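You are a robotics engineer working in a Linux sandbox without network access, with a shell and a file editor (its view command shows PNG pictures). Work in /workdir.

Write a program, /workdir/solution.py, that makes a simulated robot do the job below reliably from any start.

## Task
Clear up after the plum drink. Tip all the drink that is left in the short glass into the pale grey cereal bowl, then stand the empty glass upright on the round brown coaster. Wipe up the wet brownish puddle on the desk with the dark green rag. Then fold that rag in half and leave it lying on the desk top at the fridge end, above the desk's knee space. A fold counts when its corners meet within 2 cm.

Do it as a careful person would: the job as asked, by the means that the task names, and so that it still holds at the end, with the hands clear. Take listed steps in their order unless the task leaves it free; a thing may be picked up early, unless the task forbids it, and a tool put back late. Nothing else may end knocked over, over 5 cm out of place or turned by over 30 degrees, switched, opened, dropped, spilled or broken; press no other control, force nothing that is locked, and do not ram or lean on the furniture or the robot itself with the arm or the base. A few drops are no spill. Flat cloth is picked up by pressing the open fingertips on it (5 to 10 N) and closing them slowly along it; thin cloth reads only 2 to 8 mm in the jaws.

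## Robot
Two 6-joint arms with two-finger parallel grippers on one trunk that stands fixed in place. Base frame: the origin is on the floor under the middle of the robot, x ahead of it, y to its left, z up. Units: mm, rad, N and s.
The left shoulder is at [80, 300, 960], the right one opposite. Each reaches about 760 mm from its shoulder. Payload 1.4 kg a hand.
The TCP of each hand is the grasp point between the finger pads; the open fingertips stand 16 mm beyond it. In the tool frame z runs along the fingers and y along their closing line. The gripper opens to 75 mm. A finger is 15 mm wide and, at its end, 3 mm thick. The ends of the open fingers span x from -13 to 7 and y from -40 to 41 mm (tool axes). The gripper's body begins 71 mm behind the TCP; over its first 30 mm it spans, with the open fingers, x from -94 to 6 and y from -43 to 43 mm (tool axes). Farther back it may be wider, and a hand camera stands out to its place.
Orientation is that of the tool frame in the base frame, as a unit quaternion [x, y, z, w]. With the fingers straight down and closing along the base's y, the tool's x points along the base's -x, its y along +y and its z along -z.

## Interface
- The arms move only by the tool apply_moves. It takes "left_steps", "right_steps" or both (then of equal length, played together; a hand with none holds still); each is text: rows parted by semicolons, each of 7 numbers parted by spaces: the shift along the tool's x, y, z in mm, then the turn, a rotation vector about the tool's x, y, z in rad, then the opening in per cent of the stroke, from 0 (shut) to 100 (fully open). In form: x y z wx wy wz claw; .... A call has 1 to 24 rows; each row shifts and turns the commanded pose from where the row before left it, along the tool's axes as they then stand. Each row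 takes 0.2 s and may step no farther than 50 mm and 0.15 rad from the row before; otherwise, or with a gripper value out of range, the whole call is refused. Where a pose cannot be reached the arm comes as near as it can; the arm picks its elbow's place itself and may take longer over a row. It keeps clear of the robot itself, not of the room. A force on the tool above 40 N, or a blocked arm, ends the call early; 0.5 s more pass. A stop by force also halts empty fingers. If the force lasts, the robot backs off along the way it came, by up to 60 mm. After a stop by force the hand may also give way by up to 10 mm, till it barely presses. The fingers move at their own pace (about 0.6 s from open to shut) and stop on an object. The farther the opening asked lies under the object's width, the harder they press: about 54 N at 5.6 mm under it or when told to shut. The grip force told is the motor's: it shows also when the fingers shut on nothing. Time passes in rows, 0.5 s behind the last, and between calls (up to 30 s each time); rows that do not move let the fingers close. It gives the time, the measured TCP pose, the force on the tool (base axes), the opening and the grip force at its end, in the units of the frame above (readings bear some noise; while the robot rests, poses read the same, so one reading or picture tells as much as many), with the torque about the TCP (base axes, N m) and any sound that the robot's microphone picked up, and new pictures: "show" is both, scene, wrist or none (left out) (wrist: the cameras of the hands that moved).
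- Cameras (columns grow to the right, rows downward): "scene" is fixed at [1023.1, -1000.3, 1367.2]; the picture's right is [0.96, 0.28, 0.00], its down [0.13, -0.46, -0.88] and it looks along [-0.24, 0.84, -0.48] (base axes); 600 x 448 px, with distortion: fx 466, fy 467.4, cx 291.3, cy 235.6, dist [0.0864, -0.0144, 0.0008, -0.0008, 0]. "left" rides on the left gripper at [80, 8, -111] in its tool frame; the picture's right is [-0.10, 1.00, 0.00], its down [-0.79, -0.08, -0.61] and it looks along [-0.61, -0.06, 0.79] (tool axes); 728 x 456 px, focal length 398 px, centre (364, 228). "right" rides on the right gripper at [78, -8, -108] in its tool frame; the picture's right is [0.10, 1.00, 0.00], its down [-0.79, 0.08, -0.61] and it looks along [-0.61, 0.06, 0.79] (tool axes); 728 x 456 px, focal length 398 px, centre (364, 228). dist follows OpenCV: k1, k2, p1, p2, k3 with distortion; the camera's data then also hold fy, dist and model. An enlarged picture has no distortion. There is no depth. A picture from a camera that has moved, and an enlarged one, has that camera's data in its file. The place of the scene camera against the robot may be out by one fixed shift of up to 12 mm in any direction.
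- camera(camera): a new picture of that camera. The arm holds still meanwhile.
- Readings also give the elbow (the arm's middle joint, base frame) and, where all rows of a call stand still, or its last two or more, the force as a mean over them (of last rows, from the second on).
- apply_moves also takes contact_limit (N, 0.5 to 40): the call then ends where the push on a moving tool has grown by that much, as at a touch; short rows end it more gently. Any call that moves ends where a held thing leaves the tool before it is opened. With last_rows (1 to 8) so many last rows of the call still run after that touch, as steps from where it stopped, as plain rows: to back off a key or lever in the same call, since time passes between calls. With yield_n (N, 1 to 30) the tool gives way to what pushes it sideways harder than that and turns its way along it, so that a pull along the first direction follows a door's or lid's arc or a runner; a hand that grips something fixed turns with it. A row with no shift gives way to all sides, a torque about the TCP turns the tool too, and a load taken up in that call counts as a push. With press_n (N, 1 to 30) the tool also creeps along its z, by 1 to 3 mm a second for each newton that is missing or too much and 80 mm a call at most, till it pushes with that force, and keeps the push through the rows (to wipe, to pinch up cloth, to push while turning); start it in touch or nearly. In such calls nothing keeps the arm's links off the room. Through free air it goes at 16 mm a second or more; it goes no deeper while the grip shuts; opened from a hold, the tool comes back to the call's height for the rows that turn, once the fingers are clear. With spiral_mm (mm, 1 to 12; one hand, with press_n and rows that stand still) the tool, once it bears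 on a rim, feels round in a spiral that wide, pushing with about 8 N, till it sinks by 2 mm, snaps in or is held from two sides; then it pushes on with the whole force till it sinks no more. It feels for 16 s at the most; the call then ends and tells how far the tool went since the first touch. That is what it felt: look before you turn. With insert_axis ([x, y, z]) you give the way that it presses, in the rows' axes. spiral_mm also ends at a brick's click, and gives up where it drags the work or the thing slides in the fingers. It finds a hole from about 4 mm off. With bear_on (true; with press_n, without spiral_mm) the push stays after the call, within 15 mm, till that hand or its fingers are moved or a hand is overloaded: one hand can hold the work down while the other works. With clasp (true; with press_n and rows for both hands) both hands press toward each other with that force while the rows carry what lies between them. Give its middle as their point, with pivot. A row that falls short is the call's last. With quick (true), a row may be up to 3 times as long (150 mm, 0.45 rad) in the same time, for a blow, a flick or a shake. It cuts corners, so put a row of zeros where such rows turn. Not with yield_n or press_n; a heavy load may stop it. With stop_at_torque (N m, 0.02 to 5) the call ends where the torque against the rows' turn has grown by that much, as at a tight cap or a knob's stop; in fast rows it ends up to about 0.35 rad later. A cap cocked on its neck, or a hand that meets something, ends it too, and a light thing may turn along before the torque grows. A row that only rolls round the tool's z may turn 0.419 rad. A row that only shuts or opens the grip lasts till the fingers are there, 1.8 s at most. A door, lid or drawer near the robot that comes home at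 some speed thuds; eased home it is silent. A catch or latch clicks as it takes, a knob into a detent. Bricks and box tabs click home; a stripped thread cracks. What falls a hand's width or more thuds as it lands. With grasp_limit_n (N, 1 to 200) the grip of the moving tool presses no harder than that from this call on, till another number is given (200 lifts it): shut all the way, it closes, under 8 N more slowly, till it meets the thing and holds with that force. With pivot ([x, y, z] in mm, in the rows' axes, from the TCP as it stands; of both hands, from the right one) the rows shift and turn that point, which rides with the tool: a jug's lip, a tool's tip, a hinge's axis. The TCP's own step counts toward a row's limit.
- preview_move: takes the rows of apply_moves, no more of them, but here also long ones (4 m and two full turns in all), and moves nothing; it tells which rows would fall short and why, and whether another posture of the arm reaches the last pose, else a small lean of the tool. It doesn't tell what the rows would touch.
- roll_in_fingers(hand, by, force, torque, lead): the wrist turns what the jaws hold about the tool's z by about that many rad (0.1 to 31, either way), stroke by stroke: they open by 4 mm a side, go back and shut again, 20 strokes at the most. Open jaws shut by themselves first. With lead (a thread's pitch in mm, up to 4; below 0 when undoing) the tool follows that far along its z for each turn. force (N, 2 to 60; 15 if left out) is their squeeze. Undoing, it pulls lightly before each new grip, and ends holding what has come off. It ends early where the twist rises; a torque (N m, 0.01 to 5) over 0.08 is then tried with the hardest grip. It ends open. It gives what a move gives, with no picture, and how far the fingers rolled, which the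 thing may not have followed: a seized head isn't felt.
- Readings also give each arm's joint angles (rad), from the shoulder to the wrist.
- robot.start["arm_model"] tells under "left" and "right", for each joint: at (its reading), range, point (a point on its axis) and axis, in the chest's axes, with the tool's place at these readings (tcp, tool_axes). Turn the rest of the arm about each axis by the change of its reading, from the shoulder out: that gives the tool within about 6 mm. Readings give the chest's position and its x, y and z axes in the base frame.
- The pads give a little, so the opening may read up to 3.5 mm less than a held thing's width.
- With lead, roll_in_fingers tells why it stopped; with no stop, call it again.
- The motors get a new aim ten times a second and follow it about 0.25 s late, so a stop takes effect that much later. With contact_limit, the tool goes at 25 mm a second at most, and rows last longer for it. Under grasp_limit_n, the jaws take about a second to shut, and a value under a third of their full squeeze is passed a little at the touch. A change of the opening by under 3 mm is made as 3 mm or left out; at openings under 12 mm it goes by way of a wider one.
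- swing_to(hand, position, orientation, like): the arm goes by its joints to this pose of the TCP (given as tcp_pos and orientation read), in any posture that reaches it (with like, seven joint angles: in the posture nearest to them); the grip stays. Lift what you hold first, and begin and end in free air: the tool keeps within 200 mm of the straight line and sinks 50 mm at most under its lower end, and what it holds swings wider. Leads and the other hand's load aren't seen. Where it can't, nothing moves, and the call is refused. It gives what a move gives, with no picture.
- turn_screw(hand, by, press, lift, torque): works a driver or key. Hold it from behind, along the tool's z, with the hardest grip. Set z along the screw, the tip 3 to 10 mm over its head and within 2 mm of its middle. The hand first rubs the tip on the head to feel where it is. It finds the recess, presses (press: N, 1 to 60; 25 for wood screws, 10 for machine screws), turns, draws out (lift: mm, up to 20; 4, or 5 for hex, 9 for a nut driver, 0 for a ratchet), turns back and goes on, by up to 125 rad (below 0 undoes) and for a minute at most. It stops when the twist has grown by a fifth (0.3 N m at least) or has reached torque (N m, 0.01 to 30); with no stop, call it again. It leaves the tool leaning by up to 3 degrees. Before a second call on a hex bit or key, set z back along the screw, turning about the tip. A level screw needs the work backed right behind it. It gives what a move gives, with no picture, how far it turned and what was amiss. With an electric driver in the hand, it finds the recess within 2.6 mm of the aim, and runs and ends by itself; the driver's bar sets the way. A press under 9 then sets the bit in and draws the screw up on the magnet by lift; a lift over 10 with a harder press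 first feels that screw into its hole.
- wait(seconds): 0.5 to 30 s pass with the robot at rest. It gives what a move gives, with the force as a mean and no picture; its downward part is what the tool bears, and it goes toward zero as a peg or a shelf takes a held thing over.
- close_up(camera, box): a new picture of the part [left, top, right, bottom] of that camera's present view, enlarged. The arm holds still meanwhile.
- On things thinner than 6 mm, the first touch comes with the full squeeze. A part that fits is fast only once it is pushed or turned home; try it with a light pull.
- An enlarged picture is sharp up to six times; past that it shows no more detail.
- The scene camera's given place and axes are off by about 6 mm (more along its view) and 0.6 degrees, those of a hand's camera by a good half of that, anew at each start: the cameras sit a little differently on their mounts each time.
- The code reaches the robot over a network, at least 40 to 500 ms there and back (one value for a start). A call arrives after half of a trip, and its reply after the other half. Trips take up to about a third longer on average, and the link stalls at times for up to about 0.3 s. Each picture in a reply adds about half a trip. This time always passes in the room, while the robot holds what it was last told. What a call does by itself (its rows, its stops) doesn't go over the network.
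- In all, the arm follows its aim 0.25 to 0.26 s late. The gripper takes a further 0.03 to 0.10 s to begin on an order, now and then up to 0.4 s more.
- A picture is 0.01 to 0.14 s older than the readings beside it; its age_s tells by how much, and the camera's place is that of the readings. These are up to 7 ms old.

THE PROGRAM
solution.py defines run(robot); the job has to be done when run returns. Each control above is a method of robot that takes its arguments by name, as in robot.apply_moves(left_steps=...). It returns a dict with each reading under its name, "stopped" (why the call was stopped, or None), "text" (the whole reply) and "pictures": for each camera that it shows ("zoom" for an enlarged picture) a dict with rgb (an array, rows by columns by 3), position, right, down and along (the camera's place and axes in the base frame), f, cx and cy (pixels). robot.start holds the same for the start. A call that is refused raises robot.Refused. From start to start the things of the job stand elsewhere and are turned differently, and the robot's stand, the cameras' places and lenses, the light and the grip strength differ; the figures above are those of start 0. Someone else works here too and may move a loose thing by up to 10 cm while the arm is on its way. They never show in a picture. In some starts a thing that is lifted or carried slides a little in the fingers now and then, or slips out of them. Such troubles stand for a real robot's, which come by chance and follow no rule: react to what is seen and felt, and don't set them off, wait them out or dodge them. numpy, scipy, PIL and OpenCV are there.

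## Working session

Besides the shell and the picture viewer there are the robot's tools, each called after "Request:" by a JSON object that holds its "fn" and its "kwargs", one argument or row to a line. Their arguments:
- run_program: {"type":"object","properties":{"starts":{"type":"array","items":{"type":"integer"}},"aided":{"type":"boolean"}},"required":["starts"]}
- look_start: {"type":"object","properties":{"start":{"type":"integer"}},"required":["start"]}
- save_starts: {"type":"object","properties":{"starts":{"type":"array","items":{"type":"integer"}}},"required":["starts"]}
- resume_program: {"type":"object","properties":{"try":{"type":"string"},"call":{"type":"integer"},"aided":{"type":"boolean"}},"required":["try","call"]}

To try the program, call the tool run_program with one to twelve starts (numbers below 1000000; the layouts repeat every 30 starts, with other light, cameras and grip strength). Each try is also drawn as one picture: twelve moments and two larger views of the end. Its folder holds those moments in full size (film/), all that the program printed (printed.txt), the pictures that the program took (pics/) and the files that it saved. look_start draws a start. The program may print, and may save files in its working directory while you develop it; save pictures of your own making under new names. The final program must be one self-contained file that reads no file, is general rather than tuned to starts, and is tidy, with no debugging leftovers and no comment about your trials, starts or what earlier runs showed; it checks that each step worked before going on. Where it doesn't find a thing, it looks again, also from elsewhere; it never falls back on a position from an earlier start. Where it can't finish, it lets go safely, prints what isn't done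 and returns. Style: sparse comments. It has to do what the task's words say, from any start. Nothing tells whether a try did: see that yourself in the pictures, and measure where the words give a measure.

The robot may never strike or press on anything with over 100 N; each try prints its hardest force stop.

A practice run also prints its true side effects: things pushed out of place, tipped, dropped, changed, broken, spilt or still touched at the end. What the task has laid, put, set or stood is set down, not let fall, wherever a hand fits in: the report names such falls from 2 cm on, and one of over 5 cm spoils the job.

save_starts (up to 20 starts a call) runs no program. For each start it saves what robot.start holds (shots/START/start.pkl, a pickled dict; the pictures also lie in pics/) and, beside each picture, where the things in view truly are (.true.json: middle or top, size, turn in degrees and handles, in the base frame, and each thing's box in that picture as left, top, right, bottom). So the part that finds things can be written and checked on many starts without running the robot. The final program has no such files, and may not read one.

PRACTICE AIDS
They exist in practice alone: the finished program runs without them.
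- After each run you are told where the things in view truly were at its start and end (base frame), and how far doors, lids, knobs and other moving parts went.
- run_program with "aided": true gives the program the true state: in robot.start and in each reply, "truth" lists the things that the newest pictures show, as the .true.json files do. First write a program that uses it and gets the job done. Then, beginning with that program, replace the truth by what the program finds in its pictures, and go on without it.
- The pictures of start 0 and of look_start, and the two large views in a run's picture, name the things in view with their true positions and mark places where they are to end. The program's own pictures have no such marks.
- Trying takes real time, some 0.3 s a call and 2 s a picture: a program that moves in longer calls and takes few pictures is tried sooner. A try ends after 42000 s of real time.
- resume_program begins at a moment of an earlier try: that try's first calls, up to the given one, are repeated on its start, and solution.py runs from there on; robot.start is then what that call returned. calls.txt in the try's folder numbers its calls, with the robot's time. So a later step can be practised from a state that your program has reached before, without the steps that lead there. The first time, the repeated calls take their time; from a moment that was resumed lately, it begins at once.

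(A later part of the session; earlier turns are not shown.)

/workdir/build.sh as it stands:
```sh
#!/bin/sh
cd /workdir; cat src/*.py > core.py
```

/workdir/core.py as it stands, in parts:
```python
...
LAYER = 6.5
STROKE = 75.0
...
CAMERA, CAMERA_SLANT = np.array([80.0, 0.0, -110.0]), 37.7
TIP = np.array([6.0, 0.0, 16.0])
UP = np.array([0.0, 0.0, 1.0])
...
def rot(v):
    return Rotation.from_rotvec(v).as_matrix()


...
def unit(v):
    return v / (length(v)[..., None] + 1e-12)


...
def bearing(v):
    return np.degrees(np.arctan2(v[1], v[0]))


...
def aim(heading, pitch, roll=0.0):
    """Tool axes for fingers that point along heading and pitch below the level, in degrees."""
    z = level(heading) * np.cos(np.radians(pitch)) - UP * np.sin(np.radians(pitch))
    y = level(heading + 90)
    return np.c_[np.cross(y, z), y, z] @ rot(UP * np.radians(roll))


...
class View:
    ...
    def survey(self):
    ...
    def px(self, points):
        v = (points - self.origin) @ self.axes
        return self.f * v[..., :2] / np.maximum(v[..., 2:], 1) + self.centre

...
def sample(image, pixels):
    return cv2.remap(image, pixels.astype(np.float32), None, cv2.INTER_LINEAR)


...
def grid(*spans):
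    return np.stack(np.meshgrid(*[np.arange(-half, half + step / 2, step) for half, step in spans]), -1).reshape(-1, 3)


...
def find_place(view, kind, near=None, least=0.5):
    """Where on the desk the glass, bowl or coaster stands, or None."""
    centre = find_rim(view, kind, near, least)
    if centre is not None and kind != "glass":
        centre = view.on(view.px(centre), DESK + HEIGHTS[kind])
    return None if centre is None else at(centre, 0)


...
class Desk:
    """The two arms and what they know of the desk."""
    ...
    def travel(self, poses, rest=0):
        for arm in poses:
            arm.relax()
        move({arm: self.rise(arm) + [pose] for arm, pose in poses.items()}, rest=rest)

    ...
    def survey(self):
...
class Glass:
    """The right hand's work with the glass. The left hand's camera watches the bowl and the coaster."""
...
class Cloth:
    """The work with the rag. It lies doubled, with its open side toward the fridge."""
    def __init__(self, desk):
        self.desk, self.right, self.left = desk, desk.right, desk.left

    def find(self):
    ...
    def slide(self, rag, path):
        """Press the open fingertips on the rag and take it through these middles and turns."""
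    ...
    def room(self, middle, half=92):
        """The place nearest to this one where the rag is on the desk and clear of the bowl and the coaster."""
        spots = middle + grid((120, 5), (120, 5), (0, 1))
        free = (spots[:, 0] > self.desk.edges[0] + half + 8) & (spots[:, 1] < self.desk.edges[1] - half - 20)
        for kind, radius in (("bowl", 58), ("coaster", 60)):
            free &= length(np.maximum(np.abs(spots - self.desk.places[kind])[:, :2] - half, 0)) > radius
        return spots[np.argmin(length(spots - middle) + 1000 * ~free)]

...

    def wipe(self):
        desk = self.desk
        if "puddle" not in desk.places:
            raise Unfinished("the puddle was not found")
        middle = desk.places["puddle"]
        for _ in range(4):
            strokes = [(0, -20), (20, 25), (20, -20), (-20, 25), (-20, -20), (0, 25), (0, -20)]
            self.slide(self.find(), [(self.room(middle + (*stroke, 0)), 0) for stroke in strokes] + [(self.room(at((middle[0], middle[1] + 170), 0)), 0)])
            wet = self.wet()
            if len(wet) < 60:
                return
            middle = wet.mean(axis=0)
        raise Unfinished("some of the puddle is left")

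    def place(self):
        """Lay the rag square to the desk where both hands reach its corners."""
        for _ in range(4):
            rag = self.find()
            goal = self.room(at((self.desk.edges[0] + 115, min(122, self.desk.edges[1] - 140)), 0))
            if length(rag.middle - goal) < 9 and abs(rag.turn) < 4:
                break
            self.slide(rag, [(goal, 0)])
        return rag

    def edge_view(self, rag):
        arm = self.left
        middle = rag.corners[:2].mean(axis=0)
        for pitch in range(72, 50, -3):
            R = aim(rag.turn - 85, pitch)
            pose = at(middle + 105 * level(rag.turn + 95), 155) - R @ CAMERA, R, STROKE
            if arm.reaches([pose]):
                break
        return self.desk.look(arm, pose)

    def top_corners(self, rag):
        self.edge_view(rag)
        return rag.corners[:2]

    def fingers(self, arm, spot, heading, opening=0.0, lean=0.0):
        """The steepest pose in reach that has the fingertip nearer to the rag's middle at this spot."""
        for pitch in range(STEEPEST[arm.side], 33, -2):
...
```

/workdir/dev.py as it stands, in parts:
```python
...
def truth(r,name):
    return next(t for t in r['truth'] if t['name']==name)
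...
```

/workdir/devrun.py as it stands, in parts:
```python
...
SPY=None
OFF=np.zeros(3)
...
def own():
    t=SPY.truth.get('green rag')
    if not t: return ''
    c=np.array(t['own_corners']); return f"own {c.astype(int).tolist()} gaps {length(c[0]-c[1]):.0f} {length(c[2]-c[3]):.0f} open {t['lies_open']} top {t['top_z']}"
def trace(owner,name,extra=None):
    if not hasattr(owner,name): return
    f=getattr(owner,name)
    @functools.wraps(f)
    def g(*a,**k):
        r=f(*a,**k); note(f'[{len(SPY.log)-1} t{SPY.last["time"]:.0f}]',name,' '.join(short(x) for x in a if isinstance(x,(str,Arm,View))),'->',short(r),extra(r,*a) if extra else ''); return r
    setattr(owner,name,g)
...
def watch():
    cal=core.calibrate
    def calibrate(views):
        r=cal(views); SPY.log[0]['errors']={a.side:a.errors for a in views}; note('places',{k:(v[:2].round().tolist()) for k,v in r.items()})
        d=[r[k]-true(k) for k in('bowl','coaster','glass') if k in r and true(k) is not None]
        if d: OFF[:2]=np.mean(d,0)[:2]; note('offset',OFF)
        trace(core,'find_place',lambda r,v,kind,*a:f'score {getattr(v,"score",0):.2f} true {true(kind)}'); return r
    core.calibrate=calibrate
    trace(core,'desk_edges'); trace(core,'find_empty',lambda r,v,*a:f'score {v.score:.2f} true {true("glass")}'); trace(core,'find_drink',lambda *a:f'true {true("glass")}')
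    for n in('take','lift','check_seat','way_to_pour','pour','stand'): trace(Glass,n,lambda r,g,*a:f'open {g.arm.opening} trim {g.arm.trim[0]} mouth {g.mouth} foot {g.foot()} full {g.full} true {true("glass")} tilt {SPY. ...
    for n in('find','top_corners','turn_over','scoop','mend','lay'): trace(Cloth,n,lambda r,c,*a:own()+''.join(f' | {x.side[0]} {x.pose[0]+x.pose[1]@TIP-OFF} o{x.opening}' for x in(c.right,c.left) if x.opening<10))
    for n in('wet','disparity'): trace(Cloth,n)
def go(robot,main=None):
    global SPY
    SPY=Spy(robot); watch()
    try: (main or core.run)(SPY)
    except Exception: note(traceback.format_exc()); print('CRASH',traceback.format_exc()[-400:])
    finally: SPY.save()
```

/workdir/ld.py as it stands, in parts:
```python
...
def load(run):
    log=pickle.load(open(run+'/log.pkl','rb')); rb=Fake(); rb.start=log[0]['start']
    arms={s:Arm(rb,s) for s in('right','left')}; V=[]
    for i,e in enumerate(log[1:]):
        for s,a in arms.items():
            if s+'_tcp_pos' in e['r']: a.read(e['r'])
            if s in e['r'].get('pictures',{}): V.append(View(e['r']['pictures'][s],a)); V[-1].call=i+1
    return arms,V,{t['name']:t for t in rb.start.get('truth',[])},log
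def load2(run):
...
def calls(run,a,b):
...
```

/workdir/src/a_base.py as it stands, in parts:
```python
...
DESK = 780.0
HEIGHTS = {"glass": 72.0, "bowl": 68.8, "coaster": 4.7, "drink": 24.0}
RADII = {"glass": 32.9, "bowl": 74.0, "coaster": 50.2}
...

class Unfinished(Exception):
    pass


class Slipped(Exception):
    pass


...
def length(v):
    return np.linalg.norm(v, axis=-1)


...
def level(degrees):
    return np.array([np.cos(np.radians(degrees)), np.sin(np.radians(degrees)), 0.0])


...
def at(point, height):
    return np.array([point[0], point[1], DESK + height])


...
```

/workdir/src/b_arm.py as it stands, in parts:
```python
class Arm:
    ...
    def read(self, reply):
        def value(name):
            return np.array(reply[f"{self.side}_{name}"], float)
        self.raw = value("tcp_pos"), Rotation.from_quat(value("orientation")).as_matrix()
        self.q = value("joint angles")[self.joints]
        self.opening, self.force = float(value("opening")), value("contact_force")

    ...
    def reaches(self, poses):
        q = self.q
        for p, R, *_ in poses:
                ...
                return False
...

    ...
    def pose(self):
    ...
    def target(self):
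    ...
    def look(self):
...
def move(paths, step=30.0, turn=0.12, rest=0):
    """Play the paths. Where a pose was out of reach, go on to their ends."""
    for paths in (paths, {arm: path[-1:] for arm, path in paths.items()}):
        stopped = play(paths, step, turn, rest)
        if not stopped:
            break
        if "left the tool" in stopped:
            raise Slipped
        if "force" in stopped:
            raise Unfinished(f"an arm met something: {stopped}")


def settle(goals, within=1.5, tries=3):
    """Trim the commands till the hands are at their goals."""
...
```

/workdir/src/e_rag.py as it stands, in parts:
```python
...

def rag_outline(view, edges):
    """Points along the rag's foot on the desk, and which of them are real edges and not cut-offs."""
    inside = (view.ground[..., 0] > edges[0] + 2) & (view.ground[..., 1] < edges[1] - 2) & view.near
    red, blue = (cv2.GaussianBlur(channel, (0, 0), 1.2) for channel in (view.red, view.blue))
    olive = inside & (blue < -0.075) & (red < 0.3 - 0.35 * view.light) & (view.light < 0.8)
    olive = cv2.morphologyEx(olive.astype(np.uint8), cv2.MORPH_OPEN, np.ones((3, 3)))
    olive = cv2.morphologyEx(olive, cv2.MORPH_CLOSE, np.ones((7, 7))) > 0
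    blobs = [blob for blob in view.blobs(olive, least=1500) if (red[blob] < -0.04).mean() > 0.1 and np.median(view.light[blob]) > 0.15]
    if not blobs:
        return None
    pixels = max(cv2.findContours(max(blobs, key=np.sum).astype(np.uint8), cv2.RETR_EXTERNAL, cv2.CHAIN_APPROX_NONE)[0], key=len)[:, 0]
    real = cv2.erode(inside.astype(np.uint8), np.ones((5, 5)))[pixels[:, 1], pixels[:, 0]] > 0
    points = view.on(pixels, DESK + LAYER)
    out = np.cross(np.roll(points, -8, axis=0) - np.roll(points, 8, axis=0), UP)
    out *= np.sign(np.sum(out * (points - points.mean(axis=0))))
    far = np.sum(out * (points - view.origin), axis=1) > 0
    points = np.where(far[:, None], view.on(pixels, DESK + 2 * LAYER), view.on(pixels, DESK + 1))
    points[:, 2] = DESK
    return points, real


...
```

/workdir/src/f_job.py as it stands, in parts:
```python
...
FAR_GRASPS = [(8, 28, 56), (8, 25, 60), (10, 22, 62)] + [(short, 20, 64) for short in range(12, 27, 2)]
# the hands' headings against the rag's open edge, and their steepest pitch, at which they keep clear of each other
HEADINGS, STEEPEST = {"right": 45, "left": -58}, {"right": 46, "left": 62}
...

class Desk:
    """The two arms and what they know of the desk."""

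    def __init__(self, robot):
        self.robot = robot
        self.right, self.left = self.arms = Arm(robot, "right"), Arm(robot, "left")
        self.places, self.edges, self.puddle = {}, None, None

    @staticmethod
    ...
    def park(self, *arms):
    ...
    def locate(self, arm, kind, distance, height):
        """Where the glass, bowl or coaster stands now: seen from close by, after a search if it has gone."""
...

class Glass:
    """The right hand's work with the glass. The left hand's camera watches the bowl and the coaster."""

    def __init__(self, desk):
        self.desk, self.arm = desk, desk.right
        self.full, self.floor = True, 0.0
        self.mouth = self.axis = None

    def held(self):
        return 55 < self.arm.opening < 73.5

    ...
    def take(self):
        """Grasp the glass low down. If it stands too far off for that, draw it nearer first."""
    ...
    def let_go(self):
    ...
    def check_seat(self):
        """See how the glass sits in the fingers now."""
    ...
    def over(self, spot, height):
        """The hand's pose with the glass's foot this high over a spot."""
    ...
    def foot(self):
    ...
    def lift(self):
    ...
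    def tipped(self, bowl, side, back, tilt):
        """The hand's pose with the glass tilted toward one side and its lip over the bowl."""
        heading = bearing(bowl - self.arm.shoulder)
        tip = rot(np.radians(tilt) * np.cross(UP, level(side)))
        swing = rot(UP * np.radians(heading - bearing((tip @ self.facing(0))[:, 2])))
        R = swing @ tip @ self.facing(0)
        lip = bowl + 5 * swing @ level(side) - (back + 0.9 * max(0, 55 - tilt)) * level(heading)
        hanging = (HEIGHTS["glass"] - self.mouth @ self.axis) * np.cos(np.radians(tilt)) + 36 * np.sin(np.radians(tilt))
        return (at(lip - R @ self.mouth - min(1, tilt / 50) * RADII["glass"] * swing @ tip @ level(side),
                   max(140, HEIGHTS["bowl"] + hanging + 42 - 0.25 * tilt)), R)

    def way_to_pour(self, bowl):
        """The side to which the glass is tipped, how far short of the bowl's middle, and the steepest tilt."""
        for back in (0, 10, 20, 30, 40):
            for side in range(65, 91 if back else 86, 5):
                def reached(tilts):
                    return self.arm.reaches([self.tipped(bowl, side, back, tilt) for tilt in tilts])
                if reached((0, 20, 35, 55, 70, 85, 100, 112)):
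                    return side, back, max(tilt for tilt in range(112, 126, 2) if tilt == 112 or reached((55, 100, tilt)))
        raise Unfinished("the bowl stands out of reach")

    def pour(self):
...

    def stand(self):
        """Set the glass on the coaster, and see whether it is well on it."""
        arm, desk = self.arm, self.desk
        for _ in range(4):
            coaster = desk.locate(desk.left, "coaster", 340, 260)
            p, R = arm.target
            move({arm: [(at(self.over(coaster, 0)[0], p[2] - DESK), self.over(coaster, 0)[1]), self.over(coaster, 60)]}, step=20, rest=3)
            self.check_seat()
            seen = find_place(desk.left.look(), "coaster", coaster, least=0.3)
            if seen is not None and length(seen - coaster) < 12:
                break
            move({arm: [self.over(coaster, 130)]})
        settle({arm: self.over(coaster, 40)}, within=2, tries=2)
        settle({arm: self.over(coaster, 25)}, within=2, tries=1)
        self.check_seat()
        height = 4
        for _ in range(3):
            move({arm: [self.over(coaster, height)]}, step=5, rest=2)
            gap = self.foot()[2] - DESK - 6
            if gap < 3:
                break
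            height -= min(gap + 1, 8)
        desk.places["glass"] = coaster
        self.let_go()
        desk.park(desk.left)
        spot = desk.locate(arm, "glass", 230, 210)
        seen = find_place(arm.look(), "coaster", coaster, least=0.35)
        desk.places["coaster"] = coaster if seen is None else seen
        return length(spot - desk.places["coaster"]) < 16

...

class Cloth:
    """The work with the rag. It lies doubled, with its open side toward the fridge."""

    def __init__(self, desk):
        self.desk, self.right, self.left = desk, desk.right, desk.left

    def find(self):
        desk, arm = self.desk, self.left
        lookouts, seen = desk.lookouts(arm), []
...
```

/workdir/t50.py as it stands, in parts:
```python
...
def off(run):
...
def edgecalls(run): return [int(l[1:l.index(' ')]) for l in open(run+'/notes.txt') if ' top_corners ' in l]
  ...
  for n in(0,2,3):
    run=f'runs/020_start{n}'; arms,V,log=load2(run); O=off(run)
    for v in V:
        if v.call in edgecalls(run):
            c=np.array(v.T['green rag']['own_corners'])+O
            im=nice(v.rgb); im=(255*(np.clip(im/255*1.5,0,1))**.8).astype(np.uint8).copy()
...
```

```bash
cd /workdir && python3 - <<'E'
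from ld import *
np.set_printoptions(precision=2)
run='runs/020_start13'
calls(run,116,122)
log=pickle.load(open(run+'/log.pkl','rb'))
for i in(111,119,121,122): print(i,log[i]['r']['left_joint angles'],log[i]['r']['right_joint angles'],log[i]['r']['left_elbow'],log[i]['r']['right_elbow'])
print(log[122]['r']['text'][:900])
calls('runs/020_start3',81,86); calls('runs/020_start3',103,108)
E
```

```text
116 r 3 t 214.8 [520.3, 197.6, 829.6] h/p 41 38 F [-3.6, -6.8, 0.3] o 3.6 49.9  []
116 l 3 t 214.8 [666.9, 209.3, 826.5] h/p -57 39 F [-4.1, 0.0, 1.8] o 4.3 50.4  []
117 r 3 t 216.2 [519.5, 205.9, 823.6] h/p 42 37 F [-3.4, -6.2, 1.2] o 3.6 50.3  []
117 l 3 t 216.2 [666.9, 215.1, 821.7] h/p -58 37 F [0.0, -0.1, 1.7] o 4.3 50.5  []
118 r 2 t 217.2 [517.0, 207.0, 821.1] h/p 43 38 F [3.9, 2.0, 0.4] o 3.6 49.8  []
118 l 2 t 217.2 [666.2, 215.0, 821.5] h/p -58 37 F [-0.1, -0.1, 1.0] o 4.3 50.6  []
119 r 3 t 218.4 [517.0, 207.4, 818.9] h/p 43 37 F [0.3, -3.5, 0.6] o 3.6 49.6  []
119 l 3 t 218.4 [666.3, 213.7, 816.4] h/p -59 37 F [12.1, 2.7, 1.9] o 4.3 50.0  []
120 r 6 t 220.3 [491.5, 222.9, 810.8] h/p 47 40 F [-7.0, -9.6, 1.0] o 21.8 0.0  []
120 l 6 t 220.3 [682.4, 220.3, 822.7] h/p -57 36 F [-10.2, -1.4, 0.5] o 21.8 0.2  []
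121 r 6 t 222.1 [487.4, 220.8, 841.1] h/p 48 41 F [1.8, -0.1, -2.0] o 21.8 0.0  []
121 l 6 t 222.1 [693.8, 220.5, 880.4] h/p -55 35 F [-13.8, -0.6, 0.4] o 21.8 0.1  []
122 r 21 t 223.4 [482.6, 216.1, 907.5] h/p 48 39 F [-5.4, -8.2, -0.6] o 21.8 0.0 stopped in row 4 (left hand): the force  []
111 [0.042, 1.098, 0.0, 0.983, 0.422, 0.918, -0.803] [0.806, 1.203, 0.0, 0.841, 0.199, 1.59, 0.021] [315.0, 289.0, 1079.8] [243.9, -108.1, 1055.0]
119 [-0.009, 1.157, 0.0, 0.869, 0.513, 0.815, -0.785] [0.857, 1.255, 0.0, 0.724, 0.248, 1.658, 0.024] [321.9, 302.1, 1066.0] [237.0, -95.1, 1041.9]
121 [-0.017, 1.244, 0.0, 0.471, 0.752, 0.817, -0.794] [0.892, 1.236, 0.0, 0.634, 0.415, 1.616, 0.037] [330.1, 305.0, 1044.9] [229.2, -90.2, 1047.0]
122 [-0.017, 1.276, 0.0, 0.541, 0.768, 0.817, -0.794] [0.894, 1.1, 0.0, 0.661, 0.487, 1.616, 0.037] [333.0, 305.1, 1037.0] [219.8, -101.0, 1080.1]
time: 223.4
left_tcp_pos: [674.4, 219.3, 835.0]
left_orientation: [0.432, 0.789, -0.225, 0.374]
left_contact_force: [14.7, 1.3, -1.6]
left_wrist_torque: [0.1, 0.11, 0.01]
left_opening: 21.8
left_grasp_force: 0.0
left_joint angles: [-0.017, 1.276, 0.0, 0.541, 0.768, 0.817, -0.794]
left_elbow: [333.0, 305.1, 1037.0]
right_tcp_pos: [482.6, 216.1, 907.5]
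right_orientation: [-0.365, 0.824, 0.175, 0.396]
right_contact_force: [-5.4, -8.2, -0.6]
right_wrist_torque: [0.03, -0.02, -0.04]
right_opening: 21.8
right_grasp_force: 0.0
right_joint angles: [0.894, 1.1, 0.0, 0.661, 0.487, 1.616, 0.037]
right_elbow: [219.8, -101.0, 1080.1]
right joints allow a turn about the tool's z of: [1.92, -0.873]
chest position: [-0.1, -0.1, 960.2]
chest axes: [[1.0, 0.0, 0.0], [0.0, 1.0, 0.0], [0.0, 0.0, 1.0]]
stops so far: 1, the hardest at 40 N
stopped in row 4 (left hand): the force on the tool passed its limit a
81 l 6 t 166.1 [555.0, 194.8, 804.1] h/p -16 68 F [3.6, -1.0, 4.2] o 75.0 0.0  []
82 l 7 t 168.3 [562.8, 134.1, 804.6] h/p -17 67 F [-5.0, 4.2, 2.8] o 75.0 0.0  []
83 l 3 t 169.8 [561.4, 127.9, 804.2] h/p -16 66 F [-0.9, 3.3, 3.4] o 74.9 0.1  []
84 l 8 t 172.2 [550.2, 130.0, 840.7] h/p -19 70 F [-0.5, -0.9, -2.9] o 75.0 0.2  []
85 l 14 t 175.8 [414.6, 177.0, 1010.8] h/p -15 82 F [5.1, -1.5, 1.6] o 75.0 0.1  []
86 camera {'camera': 'left'}
103 r 3 t 213.2 [473.9, 183.4, 813.7] h/p 44 49 F [-2.3, -1.5, 0.0] o 39.8 0.1  []
103 l 3 t 213.2 [640.7, 207.2, 822.0] h/p -59 53 F [-7.5, 0.2, -0.3] o 40.0 0.0  []
104 r 2 t 214.4 [472.9, 183.6, 807.2] h/p 44 49 F [1.4, 2.1, 0.2] o 39.8 0.0  []
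105 r 2 t 215.6 [471.6, 183.2, 807.2] h/p 44 49 F [1.7, 2.9, 0.0] o 39.8 0.1  []
106 r 7 t 217.8 [473.5, 185.1, 800.8] h/p 45 48 F [-0.9, -0.7, 1.4] o 39.8 0.5  []
106 l 7 t 217.8 [643.9, 205.7, 806.2] h/p -58 52 F [0.8, 0.5, 1.7] o 40.0 0.4  []
107 r 7 t 220.4 [482.4, 180.4, 800.3] h/p 45 47 F [5.6, 8.1, 0.3] o 13.8 0.1  []
107 l 7 t 220.4 [637.3, 199.5, 802.6] h/p -57 52 F [1.2, 1.1, 0.9] o 11.1 0.2  []
108 r 2 t 221.7 [485.9, 178.4, 799.2] h/p 45 47 F [2.8, 3.6, 1.0] o 4.2 14.7  []
108 l 2 t 221.7 [635.3, 198.3, 802.4] h/p -57 52 F [12.0, 0.2, 0.4] o 4.2 12.7  []
```

```bash
cd /workdir && cp -r src src_v1 && python3 - <<'E'
import re
s=open('src/a_base.py').read()
s=s.replace('''class Unfinished(Exception):
    pass


class Slipped(Exception):
    pass
''','''class Unfinished(Exception):
    """A step cannot be done."""


class Interrupted(Exception):
    """A move was cut short, or the held thing is gone."""
''')
open('src/a_base.py','w').write(s)
s=open('src/b_arm.py').read()
s=s.replace('''        if "left the tool" in stopped:
            raise Slipped
        if "force" in stopped:
            raise Unfinished(f"an arm met something: {stopped}")
''','''        if "left the tool" in stopped or "force" in stopped:
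            raise Interrupted(stopped)
''')
open('src/b_arm.py','w').write(s)

s=open('src/f_job.py').read()
a,b=s.index('class Glass:'),s.index('class Cloth:')
head,glass,cloth=s[:a],s[a:b],s[b:]
head=head[:head.index("# the hands' headings")]+'''# the parts of the hand that hang lowest while it pours
HOUSING = np.array([(-94, 43, -71), (-94, 43, -101), (-30, 66, -60)])
# For the rag: the hands' headings against its open edge and their steepest pitch, at which they keep clear of each other,
# and how far inside and short of the lower corners they lay the bunched upper ones.
HEADINGS, STEEPEST = {"right": 45, "left": -58}, {"right": 46, "left": 62}
LANDING = {"right": (14, 16), "left": (-14, 9)}


'''+head[head.index('class Desk:'):]
head=head.replace("self.places, self.edges, self.puddle = {}, None, None","self.places, self.edges = {}, None")
glass=glass.replace("            raise Slipped\n","            raise Interrupted(\"the glass left the fingers\")\n")
glass=glass.replace('''        hanging = (HEIGHTS["glass"] - self.mouth @ self.axis) * np.cos(np.radians(tilt)) + 36 * np.sin(np.radians(tilt))
        return (at(lip - R @ self.mouth - min(1, tilt / 50) * RADII["glass"] * swing @ tip @ level(side),
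                   max(140, HEIGHTS["bowl"] + hanging + 42 - 0.25 * tilt)), R)
''','''        hanging = (HEIGHTS["glass"] - self.mouth @ self.axis) * np.cos(np.radians(tilt)) + 36 * np.sin(np.radians(tilt))
        height = HEIGHTS["bowl"] + max(70, hanging + 42 - 0.25 * tilt, 6 - (HOUSING @ R[2]).min())
        return at(lip - R @ self.mouth - min(1, tilt / 50) * RADII["glass"] * swing @ tip @ level(side), height), R
''')
a,b=glass.index('        for back in (0, 10, 20, 30, 40):'),glass.index('        raise Unfinished("the bowl stands out')
glass=glass[:a]+'''        for most in (114, 109, 104):
            for back in (0, 10, -10, 20, -20, 30, 40):
                for side in range(65, 91 if back else 86, 5):
                    if self.arm.reaches([self.tipped(bowl, side, back, tilt) for tilt in (0, 20, 35, 55, 70, 85, 100, most)]):
                        return side, back, most
'''+glass[b:]
a=glass.index('    def stand(self):')
glass=glass[:a]+'''    def set_down(self, spot, floor):
        arm = self.arm
        settle({arm: self.over(spot, floor + 34)}, within=2, tries=2)
        settle({arm: self.over(spot, floor + 19)}, within=2, tries=1)
        self.check_seat()
        height = floor - 2
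        for _ in range(3):
            move({arm: [self.over(spot, height)]}, step=5, rest=2)
            gap = self.foot()[2] - DESK - floor
            if gap < 3:
                break
            height -= min(gap + 1, 8)
        self.desk.places["glass"] = spot
        self.let_go()

    def bring(self, spot):
        p, R = self.over(spot, 60)
        move({self.arm: [(at(p, self.arm.target[0][2] - DESK), R), (p, R)]}, step=20, rest=3)

    def stand(self):
        """Set the glass on the coaster, and see whether it is well on it."""
        arm, desk = self.arm, self.desk
        for _ in range(4):
            coaster = desk.locate(desk.left, "coaster", 340, 260)
            self.bring(coaster)
            self.check_seat()
            seen = find_place(desk.left.look(), "coaster", coaster, least=0.3)
            if seen is not None and length(seen - coaster) < 12:
                break
            move({arm: [self.over(coaster, 130)]})
        else:
            raise Unfinished("the coaster does not stay in its place")
        self.set_down(coaster, 6)
        desk.park(desk.left)
        spot = desk.locate(arm, "glass", 230, 210)
        seen = find_place(arm.look(), "coaster", coaster, least=0.35)
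        desk.places["coaster"] = coaster if seen is None else seen
        return length(spot - desk.places["coaster"]) < 16

    def clear_away(self):
        for _ in range(6):
            try:
                if not self.held():
                    self.take()
                self.lift()
                for _ in range(3):
                    if self.full:
                        self.pour()
                if self.full:
                    raise Unfinished("some drink stays in the glass")
                if self.stand():
                    return self.desk.park(self.arm)
            except Interrupted:
                if self.arm.claw == 0 and not self.held():
                    self.desk.places["glass"] = at(self.foot(), 0)
                    self.let_go()
        raise Unfinished("the glass does not stand on the coaster")

    def give_up(self):
        """Put the glass back where it was taken."""
        if self.held():
            self.lift()
            self.bring(self.desk.places["glass"])
            self.set_down(self.desk.places["glass"], self.floor)


'''
glass=glass.replace("return 55 < self.arm.opening < 73.5","return self.arm.claw == 0 and 55 < self.arm.opening < 73.5")
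open('src/f_job.py','w').write(head.rstrip()+'\n')
open('src/g_glass.py','w').write('\n\n'+glass.rstrip()+'\n')
open('src/h_cloth.py','w').write('\n\n'+cloth)
E
./build.sh; python3 t46.py
```

```text
615 10 [(80, 0, 114), (80, 0, 114)]  True | 640 25 [(80, 0, 114), (80, 0, 114)] (8, 28, 56) True
656 11 [(80, 0, 114), (80, 0, 114)]  True | 663 9 [(80, 0, 114), (80, 0, 114)]  True
677 5 [(80, 0, 114), (80, 0, 114)]  True | 681 7 [(80, 0, 114), (80, 0, 114)]  True
683 29 [(80, 0, 114), (80, 0, 114)]  True | 695 17 [(80, 0, 114), (80, 0, 114)]  True
699 21 [(80, 0, 114), (80, 0, 114)]  True | 700 19 [(80, 0, 114), (80, 0, 114)]  True
701 28 [(80, 0, 114), (80, 0, 114)]  True | 704 4 [(80, 0, 114), (80, 0, 114)]  True
706 15 [(80, 0, 114), (80, 0, 114)]  True | 708 18 [(80, 0, 114), (80, 0, 114)]  True
711 12 [(80, 0, 114), (80, 0, 114)]  True | 720 2 [(80, 0, 114), (85, 0, 114)] (8, 28, 56) True
724 13 [(85, 0, 114), (85, 0, 114)]  True | 724 27 [(85, 0, 114), (85, 0, 114)] (8, 25, 60) True
726 20 [(85, 0, 114), (85, 0, 114)]  True | 726 24 [(85, 0, 114), (85, 0, 114)]  True
727 1 [(85, 0, 114), (85, 0, 114)]  True | 730 0 [(80, 10, 114), (85, 10, 114)] (16, 20, 64) True
732 14 [(85, 10, 114), (85, 10, 114)]  True | 733 26 [(85, 10, 114), (85, 10, 114)]  True
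739 22 [(90, 10, 114), (90, 10, 114)]  True | 740 16 [(90, 10, 114), (90, 10, 114)]  True
742 23 [(90, 10, 114), (90, 10, 114)]  True | 745 6 [(85, 20, 114), (85, 20, 114)]  True
755 3 [(90, 20, 114), (85, 30, 114)]  True | 763 8 [(90, 30, 114), (90, 30, 114)] (10, 22, 62) True
```

```bash
cd /workdir && python3 - <<'E'
s=open('src/e_rag.py').read()
s=s.replace('''def rag_outline(view, edges):''','''def rag_colour(view):
    red, blue = (cv2.GaussianBlur(channel, (0, 0), 1.2) for channel in (view.red, view.blue))
    return (blue < -0.075) & (red < 0.3 - 0.35 * view.light) & (view.light < 0.8)


def rag_outline(view, edges):''')
s=s.replace('''    red, blue = (cv2.GaussianBlur(channel, (0, 0), 1.2) for channel in (view.red, view.blue))
    olive = inside & (blue < -0.075) & (red < 0.3 - 0.35 * view.light) & (view.light < 0.8)
    olive = cv2.morphologyEx(olive.astype(np.uint8), cv2.MORPH_OPEN, np.ones((3, 3)))
''','''    olive = cv2.morphologyEx((inside & rag_colour(view)).astype(np.uint8), cv2.MORPH_OPEN, np.ones((3, 3)))
''').replace("if (red[blob] < -0.04)","if (view.red[blob] < -0.04)")
s=s.rstrip()+'''


def find_corner(view, rag, k, guess):
    """The place on the desk of the near (0) or far (1) corner of the rag's open side, close to the guess, or None."""
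    cloth = cv2.GaussianBlur(rag_colour(view).astype(np.float32), (0, 0), 1)
    spots, best = at(guess, 0) + grid((30, 1), (30, 1), (0, 1)), (None, 0.5)
    view.score = 0
    for turn in rag.turn + np.arange(-12, 13, 3):
        ways, scores = (level(turn + 180 * k), level(turn - 90)), []
        for way, inward in (ways, ways[::-1]):
            edge = spots[:, None] + np.arange(4, 36, 4)[:, None] * way + LAYER * UP * (inward @ (view.origin - guess) > 0)
            step = sum(side * sample(cloth, view.px(edge + side * gap * inward)) for side in (1, -1) for gap in (1.5, 4)) / 2
            seen = sample(view.free, view.px(edge)) > 0.99
            scores.append((step * seen).sum(axis=1) / np.maximum(seen.sum(axis=1), 5))
        scores = np.minimum(*scores) / 2 + sum(scores) / 4
        view.score = max(view.score, scores.max())
        best = max(best, (spots[scores.argmax()], scores.max()), key=lambda fit: fit[1])
    return best[0]


def find_seam(view, rag, k, corner):
    """How far short of this corner the upper layer ends. Its edge stands out brighter behind the shadow that it casts."""
    lines, reach = grid((35, 0.5), (0.3, 0.02), (0, 1)) + (25, 0, 0), np.arange(6, 60, 2)
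    seam = corner + LAYER * UP + reach[:, None] * level(rag.turn + 180 * k) - (lines[:, :1] + lines[:, 1:2] * reach)[..., None] * rag.out
    inner, outer = (sample(np.log(view.light), view.px(seam + gap * rag.out)) for gap in (-1.2, 1.2))
    scores = np.tanh((inner - outer) / 0.2).mean(axis=1)
    view.score = scores.max()
    return max(lines[scores.argmax(), 0], 0.0) if scores.max() > 0.3 else 0.0
'''
open('src/e_rag.py','w').write(s)

s=open('src/h_cloth.py').read()
a=s.index('    def wipe(self):')
s=s[:a]+'''    def wipe(self):
        desk = self.desk
        if "puddle" not in desk.places:
            raise Unfinished("the puddle was not found")
        middle = desk.places["puddle"]
        for _ in range(4):
            strokes = [(0, -20), (20, 25), (20, -20), (-20, 25), (-20, -20), (0, 25), (0, -20)]
            self.slide(self.find(), [(self.room(middle + (*stroke, 0)), 0) for stroke in strokes] + [(self.room(at((middle[0], middle[1] + 170), 0)), 0)])
            wet = self.wet()
            if len(wet) < 60:
                return
            middle = wet.mean(axis=0)
        raise Unfinished("some of the puddle is left")

    def place(self):
        """Lay the rag square to the desk, as near to the fridge as both hands reach its corners."""
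        front, side = self.desk.edges

        def reached(middle):
            return all(arm.reaches([(middle + (x, 95, 30) - aim(HEADINGS[arm.side], 42) @ TIP, aim(HEADINGS[arm.side], 42))])
                       for arm, x in zip(self.arms, (-75, 90)))
        spots = [self.room(at((front + 112, y), 0)) for y in np.arange(min(120, side - 140), 59, -10)]
        goal = next(filter(reached, spots), spots[-1])
        for _ in range(3):
            rag = self.find()
            if length(rag.middle - goal) < 14 and abs(rag.turn) < 7:
                return rag
            self.slide(rag, [(goal, 0)])
        return self.find()

    def seams(self, rag):
        """How far the upper layer ends short of the lower one at the two corners."""
        arm = self.left
        for pitch in range(72, 35, -3):
            R = aim(rag.turn - 85, pitch)
            p = at(rag.corners[:2].mean(axis=0) + (105 + 3 * (72 - pitch)) * level(rag.turn + 95), 155) - R @ CAMERA
            if arm.reaches([(p, R), (p + 25 * unit(at(p, 0) - arm.shoulder), R)]):
                break
        view = self.desk.look(arm, (p, R, STROKE))
        self.desk.park(arm)
        corners = [find_corner(view, rag, k, rag.corners[k]) for k in (0, 1)]
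        return np.array([find_seam(view, rag, k, rag.corners[k] if corner is None else corner) for k, corner in enumerate(corners)])

    def fingers(self, arm, spot, heading, opening=0.0, lean=0.0):
        """The steepest pose in reach that has the fingertip nearer to the rag's middle at this spot."""
        for pitch in range(STEEPEST[arm.side], 29, -2):
            R = rot(level(heading) * np.radians(lean)) @ aim(heading, pitch)
            p = spot - R @ (TIP - (0, opening / 2, 0))
            if arm.reaches([(p + 12 * UP + 14 * unit(at(p, 0) - arm.shoulder), R)]):
                break
        return p, R

    def swing(self, rag, corners, angle, lift=0.0):
        """The hands' poses with the upper layer turned up by this angle about the fold, away from these corners."""
        turned, shrink = np.radians(angle), 1 - 0.12 * np.sin(np.radians(2 * angle)) ** 2
        shift = (13 + lift + 120 * shrink * np.sin(turned)) * UP - 138 * (1 - shrink * np.cos(turned)) * rag.out
        return {arm: self.fingers(arm, corner + LANDING[arm.side] @ np.array([rag.along, -rag.out]) + shift,
                                  rag.turn + HEADINGS[arm.side] + angle / 180 * turn)
                for arm, corner, turn in zip(self.arms, corners, (-15, 8))}

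    def follow(self, stages, **pace):
        move({arm: [stage[arm] for stage in stages] for arm in self.arms}, **pace)

    def peek(self, rag, guesses):
        """Where each hand's camera sees its corner lie on the desk, or None if one is not there."""
        self.follow([self.swing(rag, guesses, 22)], step=14, rest=4)
        corners = [find_corner(arm.look(), rag, k, guesses[k]) for k, arm in enumerate(self.arms)]
        return None if any(corner is None for corner in corners) else np.array(corners)

    def scoop(self, rag, tops):
        """Pick up the upper layer's corners: one finger holds it down, the other sweeps the corner against that."""
        poses = {}
        for arm, corner in zip(self.arms, tops):
            heading = rag.turn + HEADINGS[arm.side]
            poses[arm] = self.fingers(arm, corner - SWEEP * level(heading + 90), heading, 40, lean=LEAN)

        def stage(height, opening=40.0):
            return {arm: (p + height * UP - R[:, 1] * (40 - opening) / 2, R, opening) for arm, (p, R) in poses.items()}
        self.follow([stage(35)], step=15, rest=2)
        settle(stage(25))
        self.follow([stage(PRESS)], step=5, rest=2)
        self.follow([stage(PRESS, 13)], step=2)
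        self.follow([{arm: (p, R, 0) for arm, (p, R, _) in stage(PRESS, 6).items()}], step=9, rest=1)
        return all(1 < arm.opening < 6 for arm in self.arms)

    def release(self):
        for height, step in ((2, 3), (30, 10)):
            self.follow([{arm: (p + height * UP + R[:, 1] * (22 - arm.claw) / 2, R, 22) for arm in self.arms for p, R in [arm.target]}], step=step, rest=1)

    def lay(self, rag, corners):
        self.follow([self.swing(rag, corners, 10), self.swing(rag, corners, 0, 8)], step=10, rest=1)
        settle(self.swing(rag, corners, 0, 6), within=2.5, tries=2)
        self.follow([self.swing(rag, corners, 0)], step=4, rest=1)
        self.release()

    def turn_over(self, rag, shorts):
        """Open the rag as far as there is room, and fold it corner on corner. Gives how far the upper corners stand out, or None."""
        self.desk.travel({arm: (p + 50 * UP + 50 * unit(arm.shoulder - at(p, 0)), R, 40) for arm, (p, R) in self.swing(rag, rag.corners, 22).items()})
        outer = self.peek(rag, rag.corners)
        if outer is None:
            return None
        tops = outer - shorts[:, None] * rag.out
        if not self.scoop(rag, tops):
            return self.release()
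        lower = self.peek(rag, outer)
        if lower is None:
            return self.lay(rag, tops)

        def clear(angle):
            return all(arm.reaches([(p, R)]) and (p[2] > DESK + 125 or min(length(at(p, 0) - self.desk.places[kind]) for kind in ("bowl", "coaster")) > 105)
                       for arm, (p, R) in self.swing(rag, lower, angle).items())
        angles = [40, 55, 70, 85]
        while angles[-1] < 175 and clear(angles[-1] + 15):
            angles.append(angles[-1] + 15)
        self.follow([self.swing(rag, lower, angle) for angle in angles], step=14, rest=2)
        self.follow([self.swing(rag, lower, angle) for angle in angles[::-1]], step=14)
        seen = self.peek(rag, lower)
        lower = lower if seen is None else seen
        self.lay(rag, lower)
        outer = self.peek(rag, lower)
        return None if outer is None else (outer - lower) @ np.array([rag.along, rag.out]).T

    def fold(self):
        for _ in range(1):
            rag = self.place()
            excess = self.turn_over(rag, self.seams(rag))
            self.desk.park(*self.arms)
            shorts = self.seams(self.find())


SWEEP, LEAN, PRESS = 26, 2, 3


def run(robot):
    desk = Desk(robot)
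    try:
        desk.survey()
        Glass(desk).clear_away()
        cloth = Cloth(desk)
        cloth.wipe()
        cloth.fold()
    except Unfinished as why:
        print("Not done:", why)
'''
s=s.replace("self.desk, self.right, self.left = desk, desk.right, desk.left","self.desk, self.arms, self.left = desk, desk.arms, desk.left")
open('src/h_cloth.py','w').write(s)

s=open('devrun.py').read()
a,b=s.index("    for n in('find','top_corners'"),s.index('def go(')
s=s[:a]+'''    for n in('find','seams','turn_over','scoop','peek','lay'): trace(Cloth,n,lambda r,c,*a:own()+''.join(f' | {x.side[0]} {x.pose[0]+x.pose[1]@TIP-OFF} o{x.opening}' for x in c.arms if x.opening<10))
    trace(Cloth,'wet')
    trace(core,'find_corner',lambda r,v,rag,k,*a:f'k {k} score {v.score:.2f} err {None if r is None else (r-OFF-SPY.truth["green rag"]["own_corners"][3*k])[:2]}' if SPY.truth else f'{v.score:.2f}')
    trace(core,'find_seam',lambda r,v,*a:f'score {v.score:.2f}')
'''+s[b:]
open('devrun.py','w').write(s)
E
./build.sh; cat > solution.py <<'E'
import sys; sys.path.insert(0,'/workdir')
import devrun, core, numpy as np
def main(robot):
    desk=core.Desk(robot); desk.survey(); c=core.Cloth(desk); c.wipe(); c.fold()
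def run(robot): devrun.go(robot,main)
E
python3 - <<'E'
from ld import *
from t50 import *
np.set_printoptions(precision=1)
for run in [f'runs/020_start{n}' for n in(0,2,3,13)]:
    arms,V,log=load2(run); O=off(run)
    for v in V:
        if v.call in edgecalls(run):
            c=np.array(v.T['green rag']['own_corners'])+O
            class R: turn=bearing(c[3]-c[0]); out=level(turn+90)
            o=[]
            for k in(0,1):
                p=find_corner(v,R,k,c[3*k]); s=v.score
                o.append((None if p is None else (p-c[3*k])[:2].round().tolist(),round(s,2),find_seam(v,R,k,p) if p is not None else None,round(v.score,2),'true',(c[1+k]-c[3*k])[:2].tolist()))
            print(run[-7:],o)
E
```

```text
_start0 [([4.0, 6.0], np.float64(0.89), np.float64(22.5), np.float32(1.0), 'true', [1.0, -15.0]), ([10.0, 6.0], np.float64(0.93), np.float64(5.5), np.float32(0.97), 'true', [0.0, -3.0])]
_start0 [([2.0, 19.0], np.float64(0.69), 0.0, np.float32(0.75), 'true', [14.0, 17.0]), ([25.0, 10.0], np.float64(0.87), 0.0, np.float32(0.74), 'true', [9.0, 10.0])]
_start2 [([0.0, 2.0], np.float64(0.92), np.float64(19.0), np.float32(1.0), 'true', [0.0, -15.0]), ([9.0, 2.0], np.float64(0.84), np.float64(5.0), np.float32(0.98), 'true', [0.0, -3.0])]
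_start2 [([-8.0, 2.0], np.float64(0.82), np.float64(8.5), np.float32(0.94), 'true', [0.0, 0.0]), ([13.0, 0.0], np.float64(0.67), np.float64(0.0), np.float32(0.77), 'true', [0.0, 3.0])]
_start3 [([1.0, 5.0], np.float64(0.9), np.float64(22.0), np.float32(1.0), 'true', [-1.0, -15.0]), ([4.0, 8.0], np.float64(0.78), np.float64(8.5), np.float32(0.99), 'true', [0.0, -3.0])]
_start3 [([0.0, 9.0], np.float64(0.66), 0.0, np.float32(0.7), 'true', [17.0, 10.0]), ([20.0, 5.0], np.float64(0.56), np.float64(2.5), np.float32(0.69), 'true', [12.0, 4.0])]
start13 [(None, np.float64(0.08), None, np.float64(0.08), 'true', [1.0, -15.0]), (None, 0, None, 0, 'true', [0.0, -3.0])]
```

```bash
cd /workdir && sed -i 's/return max(lines\[scores.argmax(), 0\], 0.0) if/return max(lines[scores.argmax(), 0] - 3, 0.0) if/' src/e_rag.py && sed -i 's/LANDING = {"right": (14, 16), "left": (-14, 9)}/LANDING = {"right": (17, 19), "left": (-17, 12)}/' src/f_job.py && ./build.sh && cat solution.py
```

```text
import sys; sys.path.insert(0,'/workdir')
import devrun, core, numpy as np
def main(robot):
    desk=core.Desk(robot); desk.survey(); c=core.Cloth(desk); c.wipe(); c.fold()
def run(robot): devrun.go(robot,main)
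```

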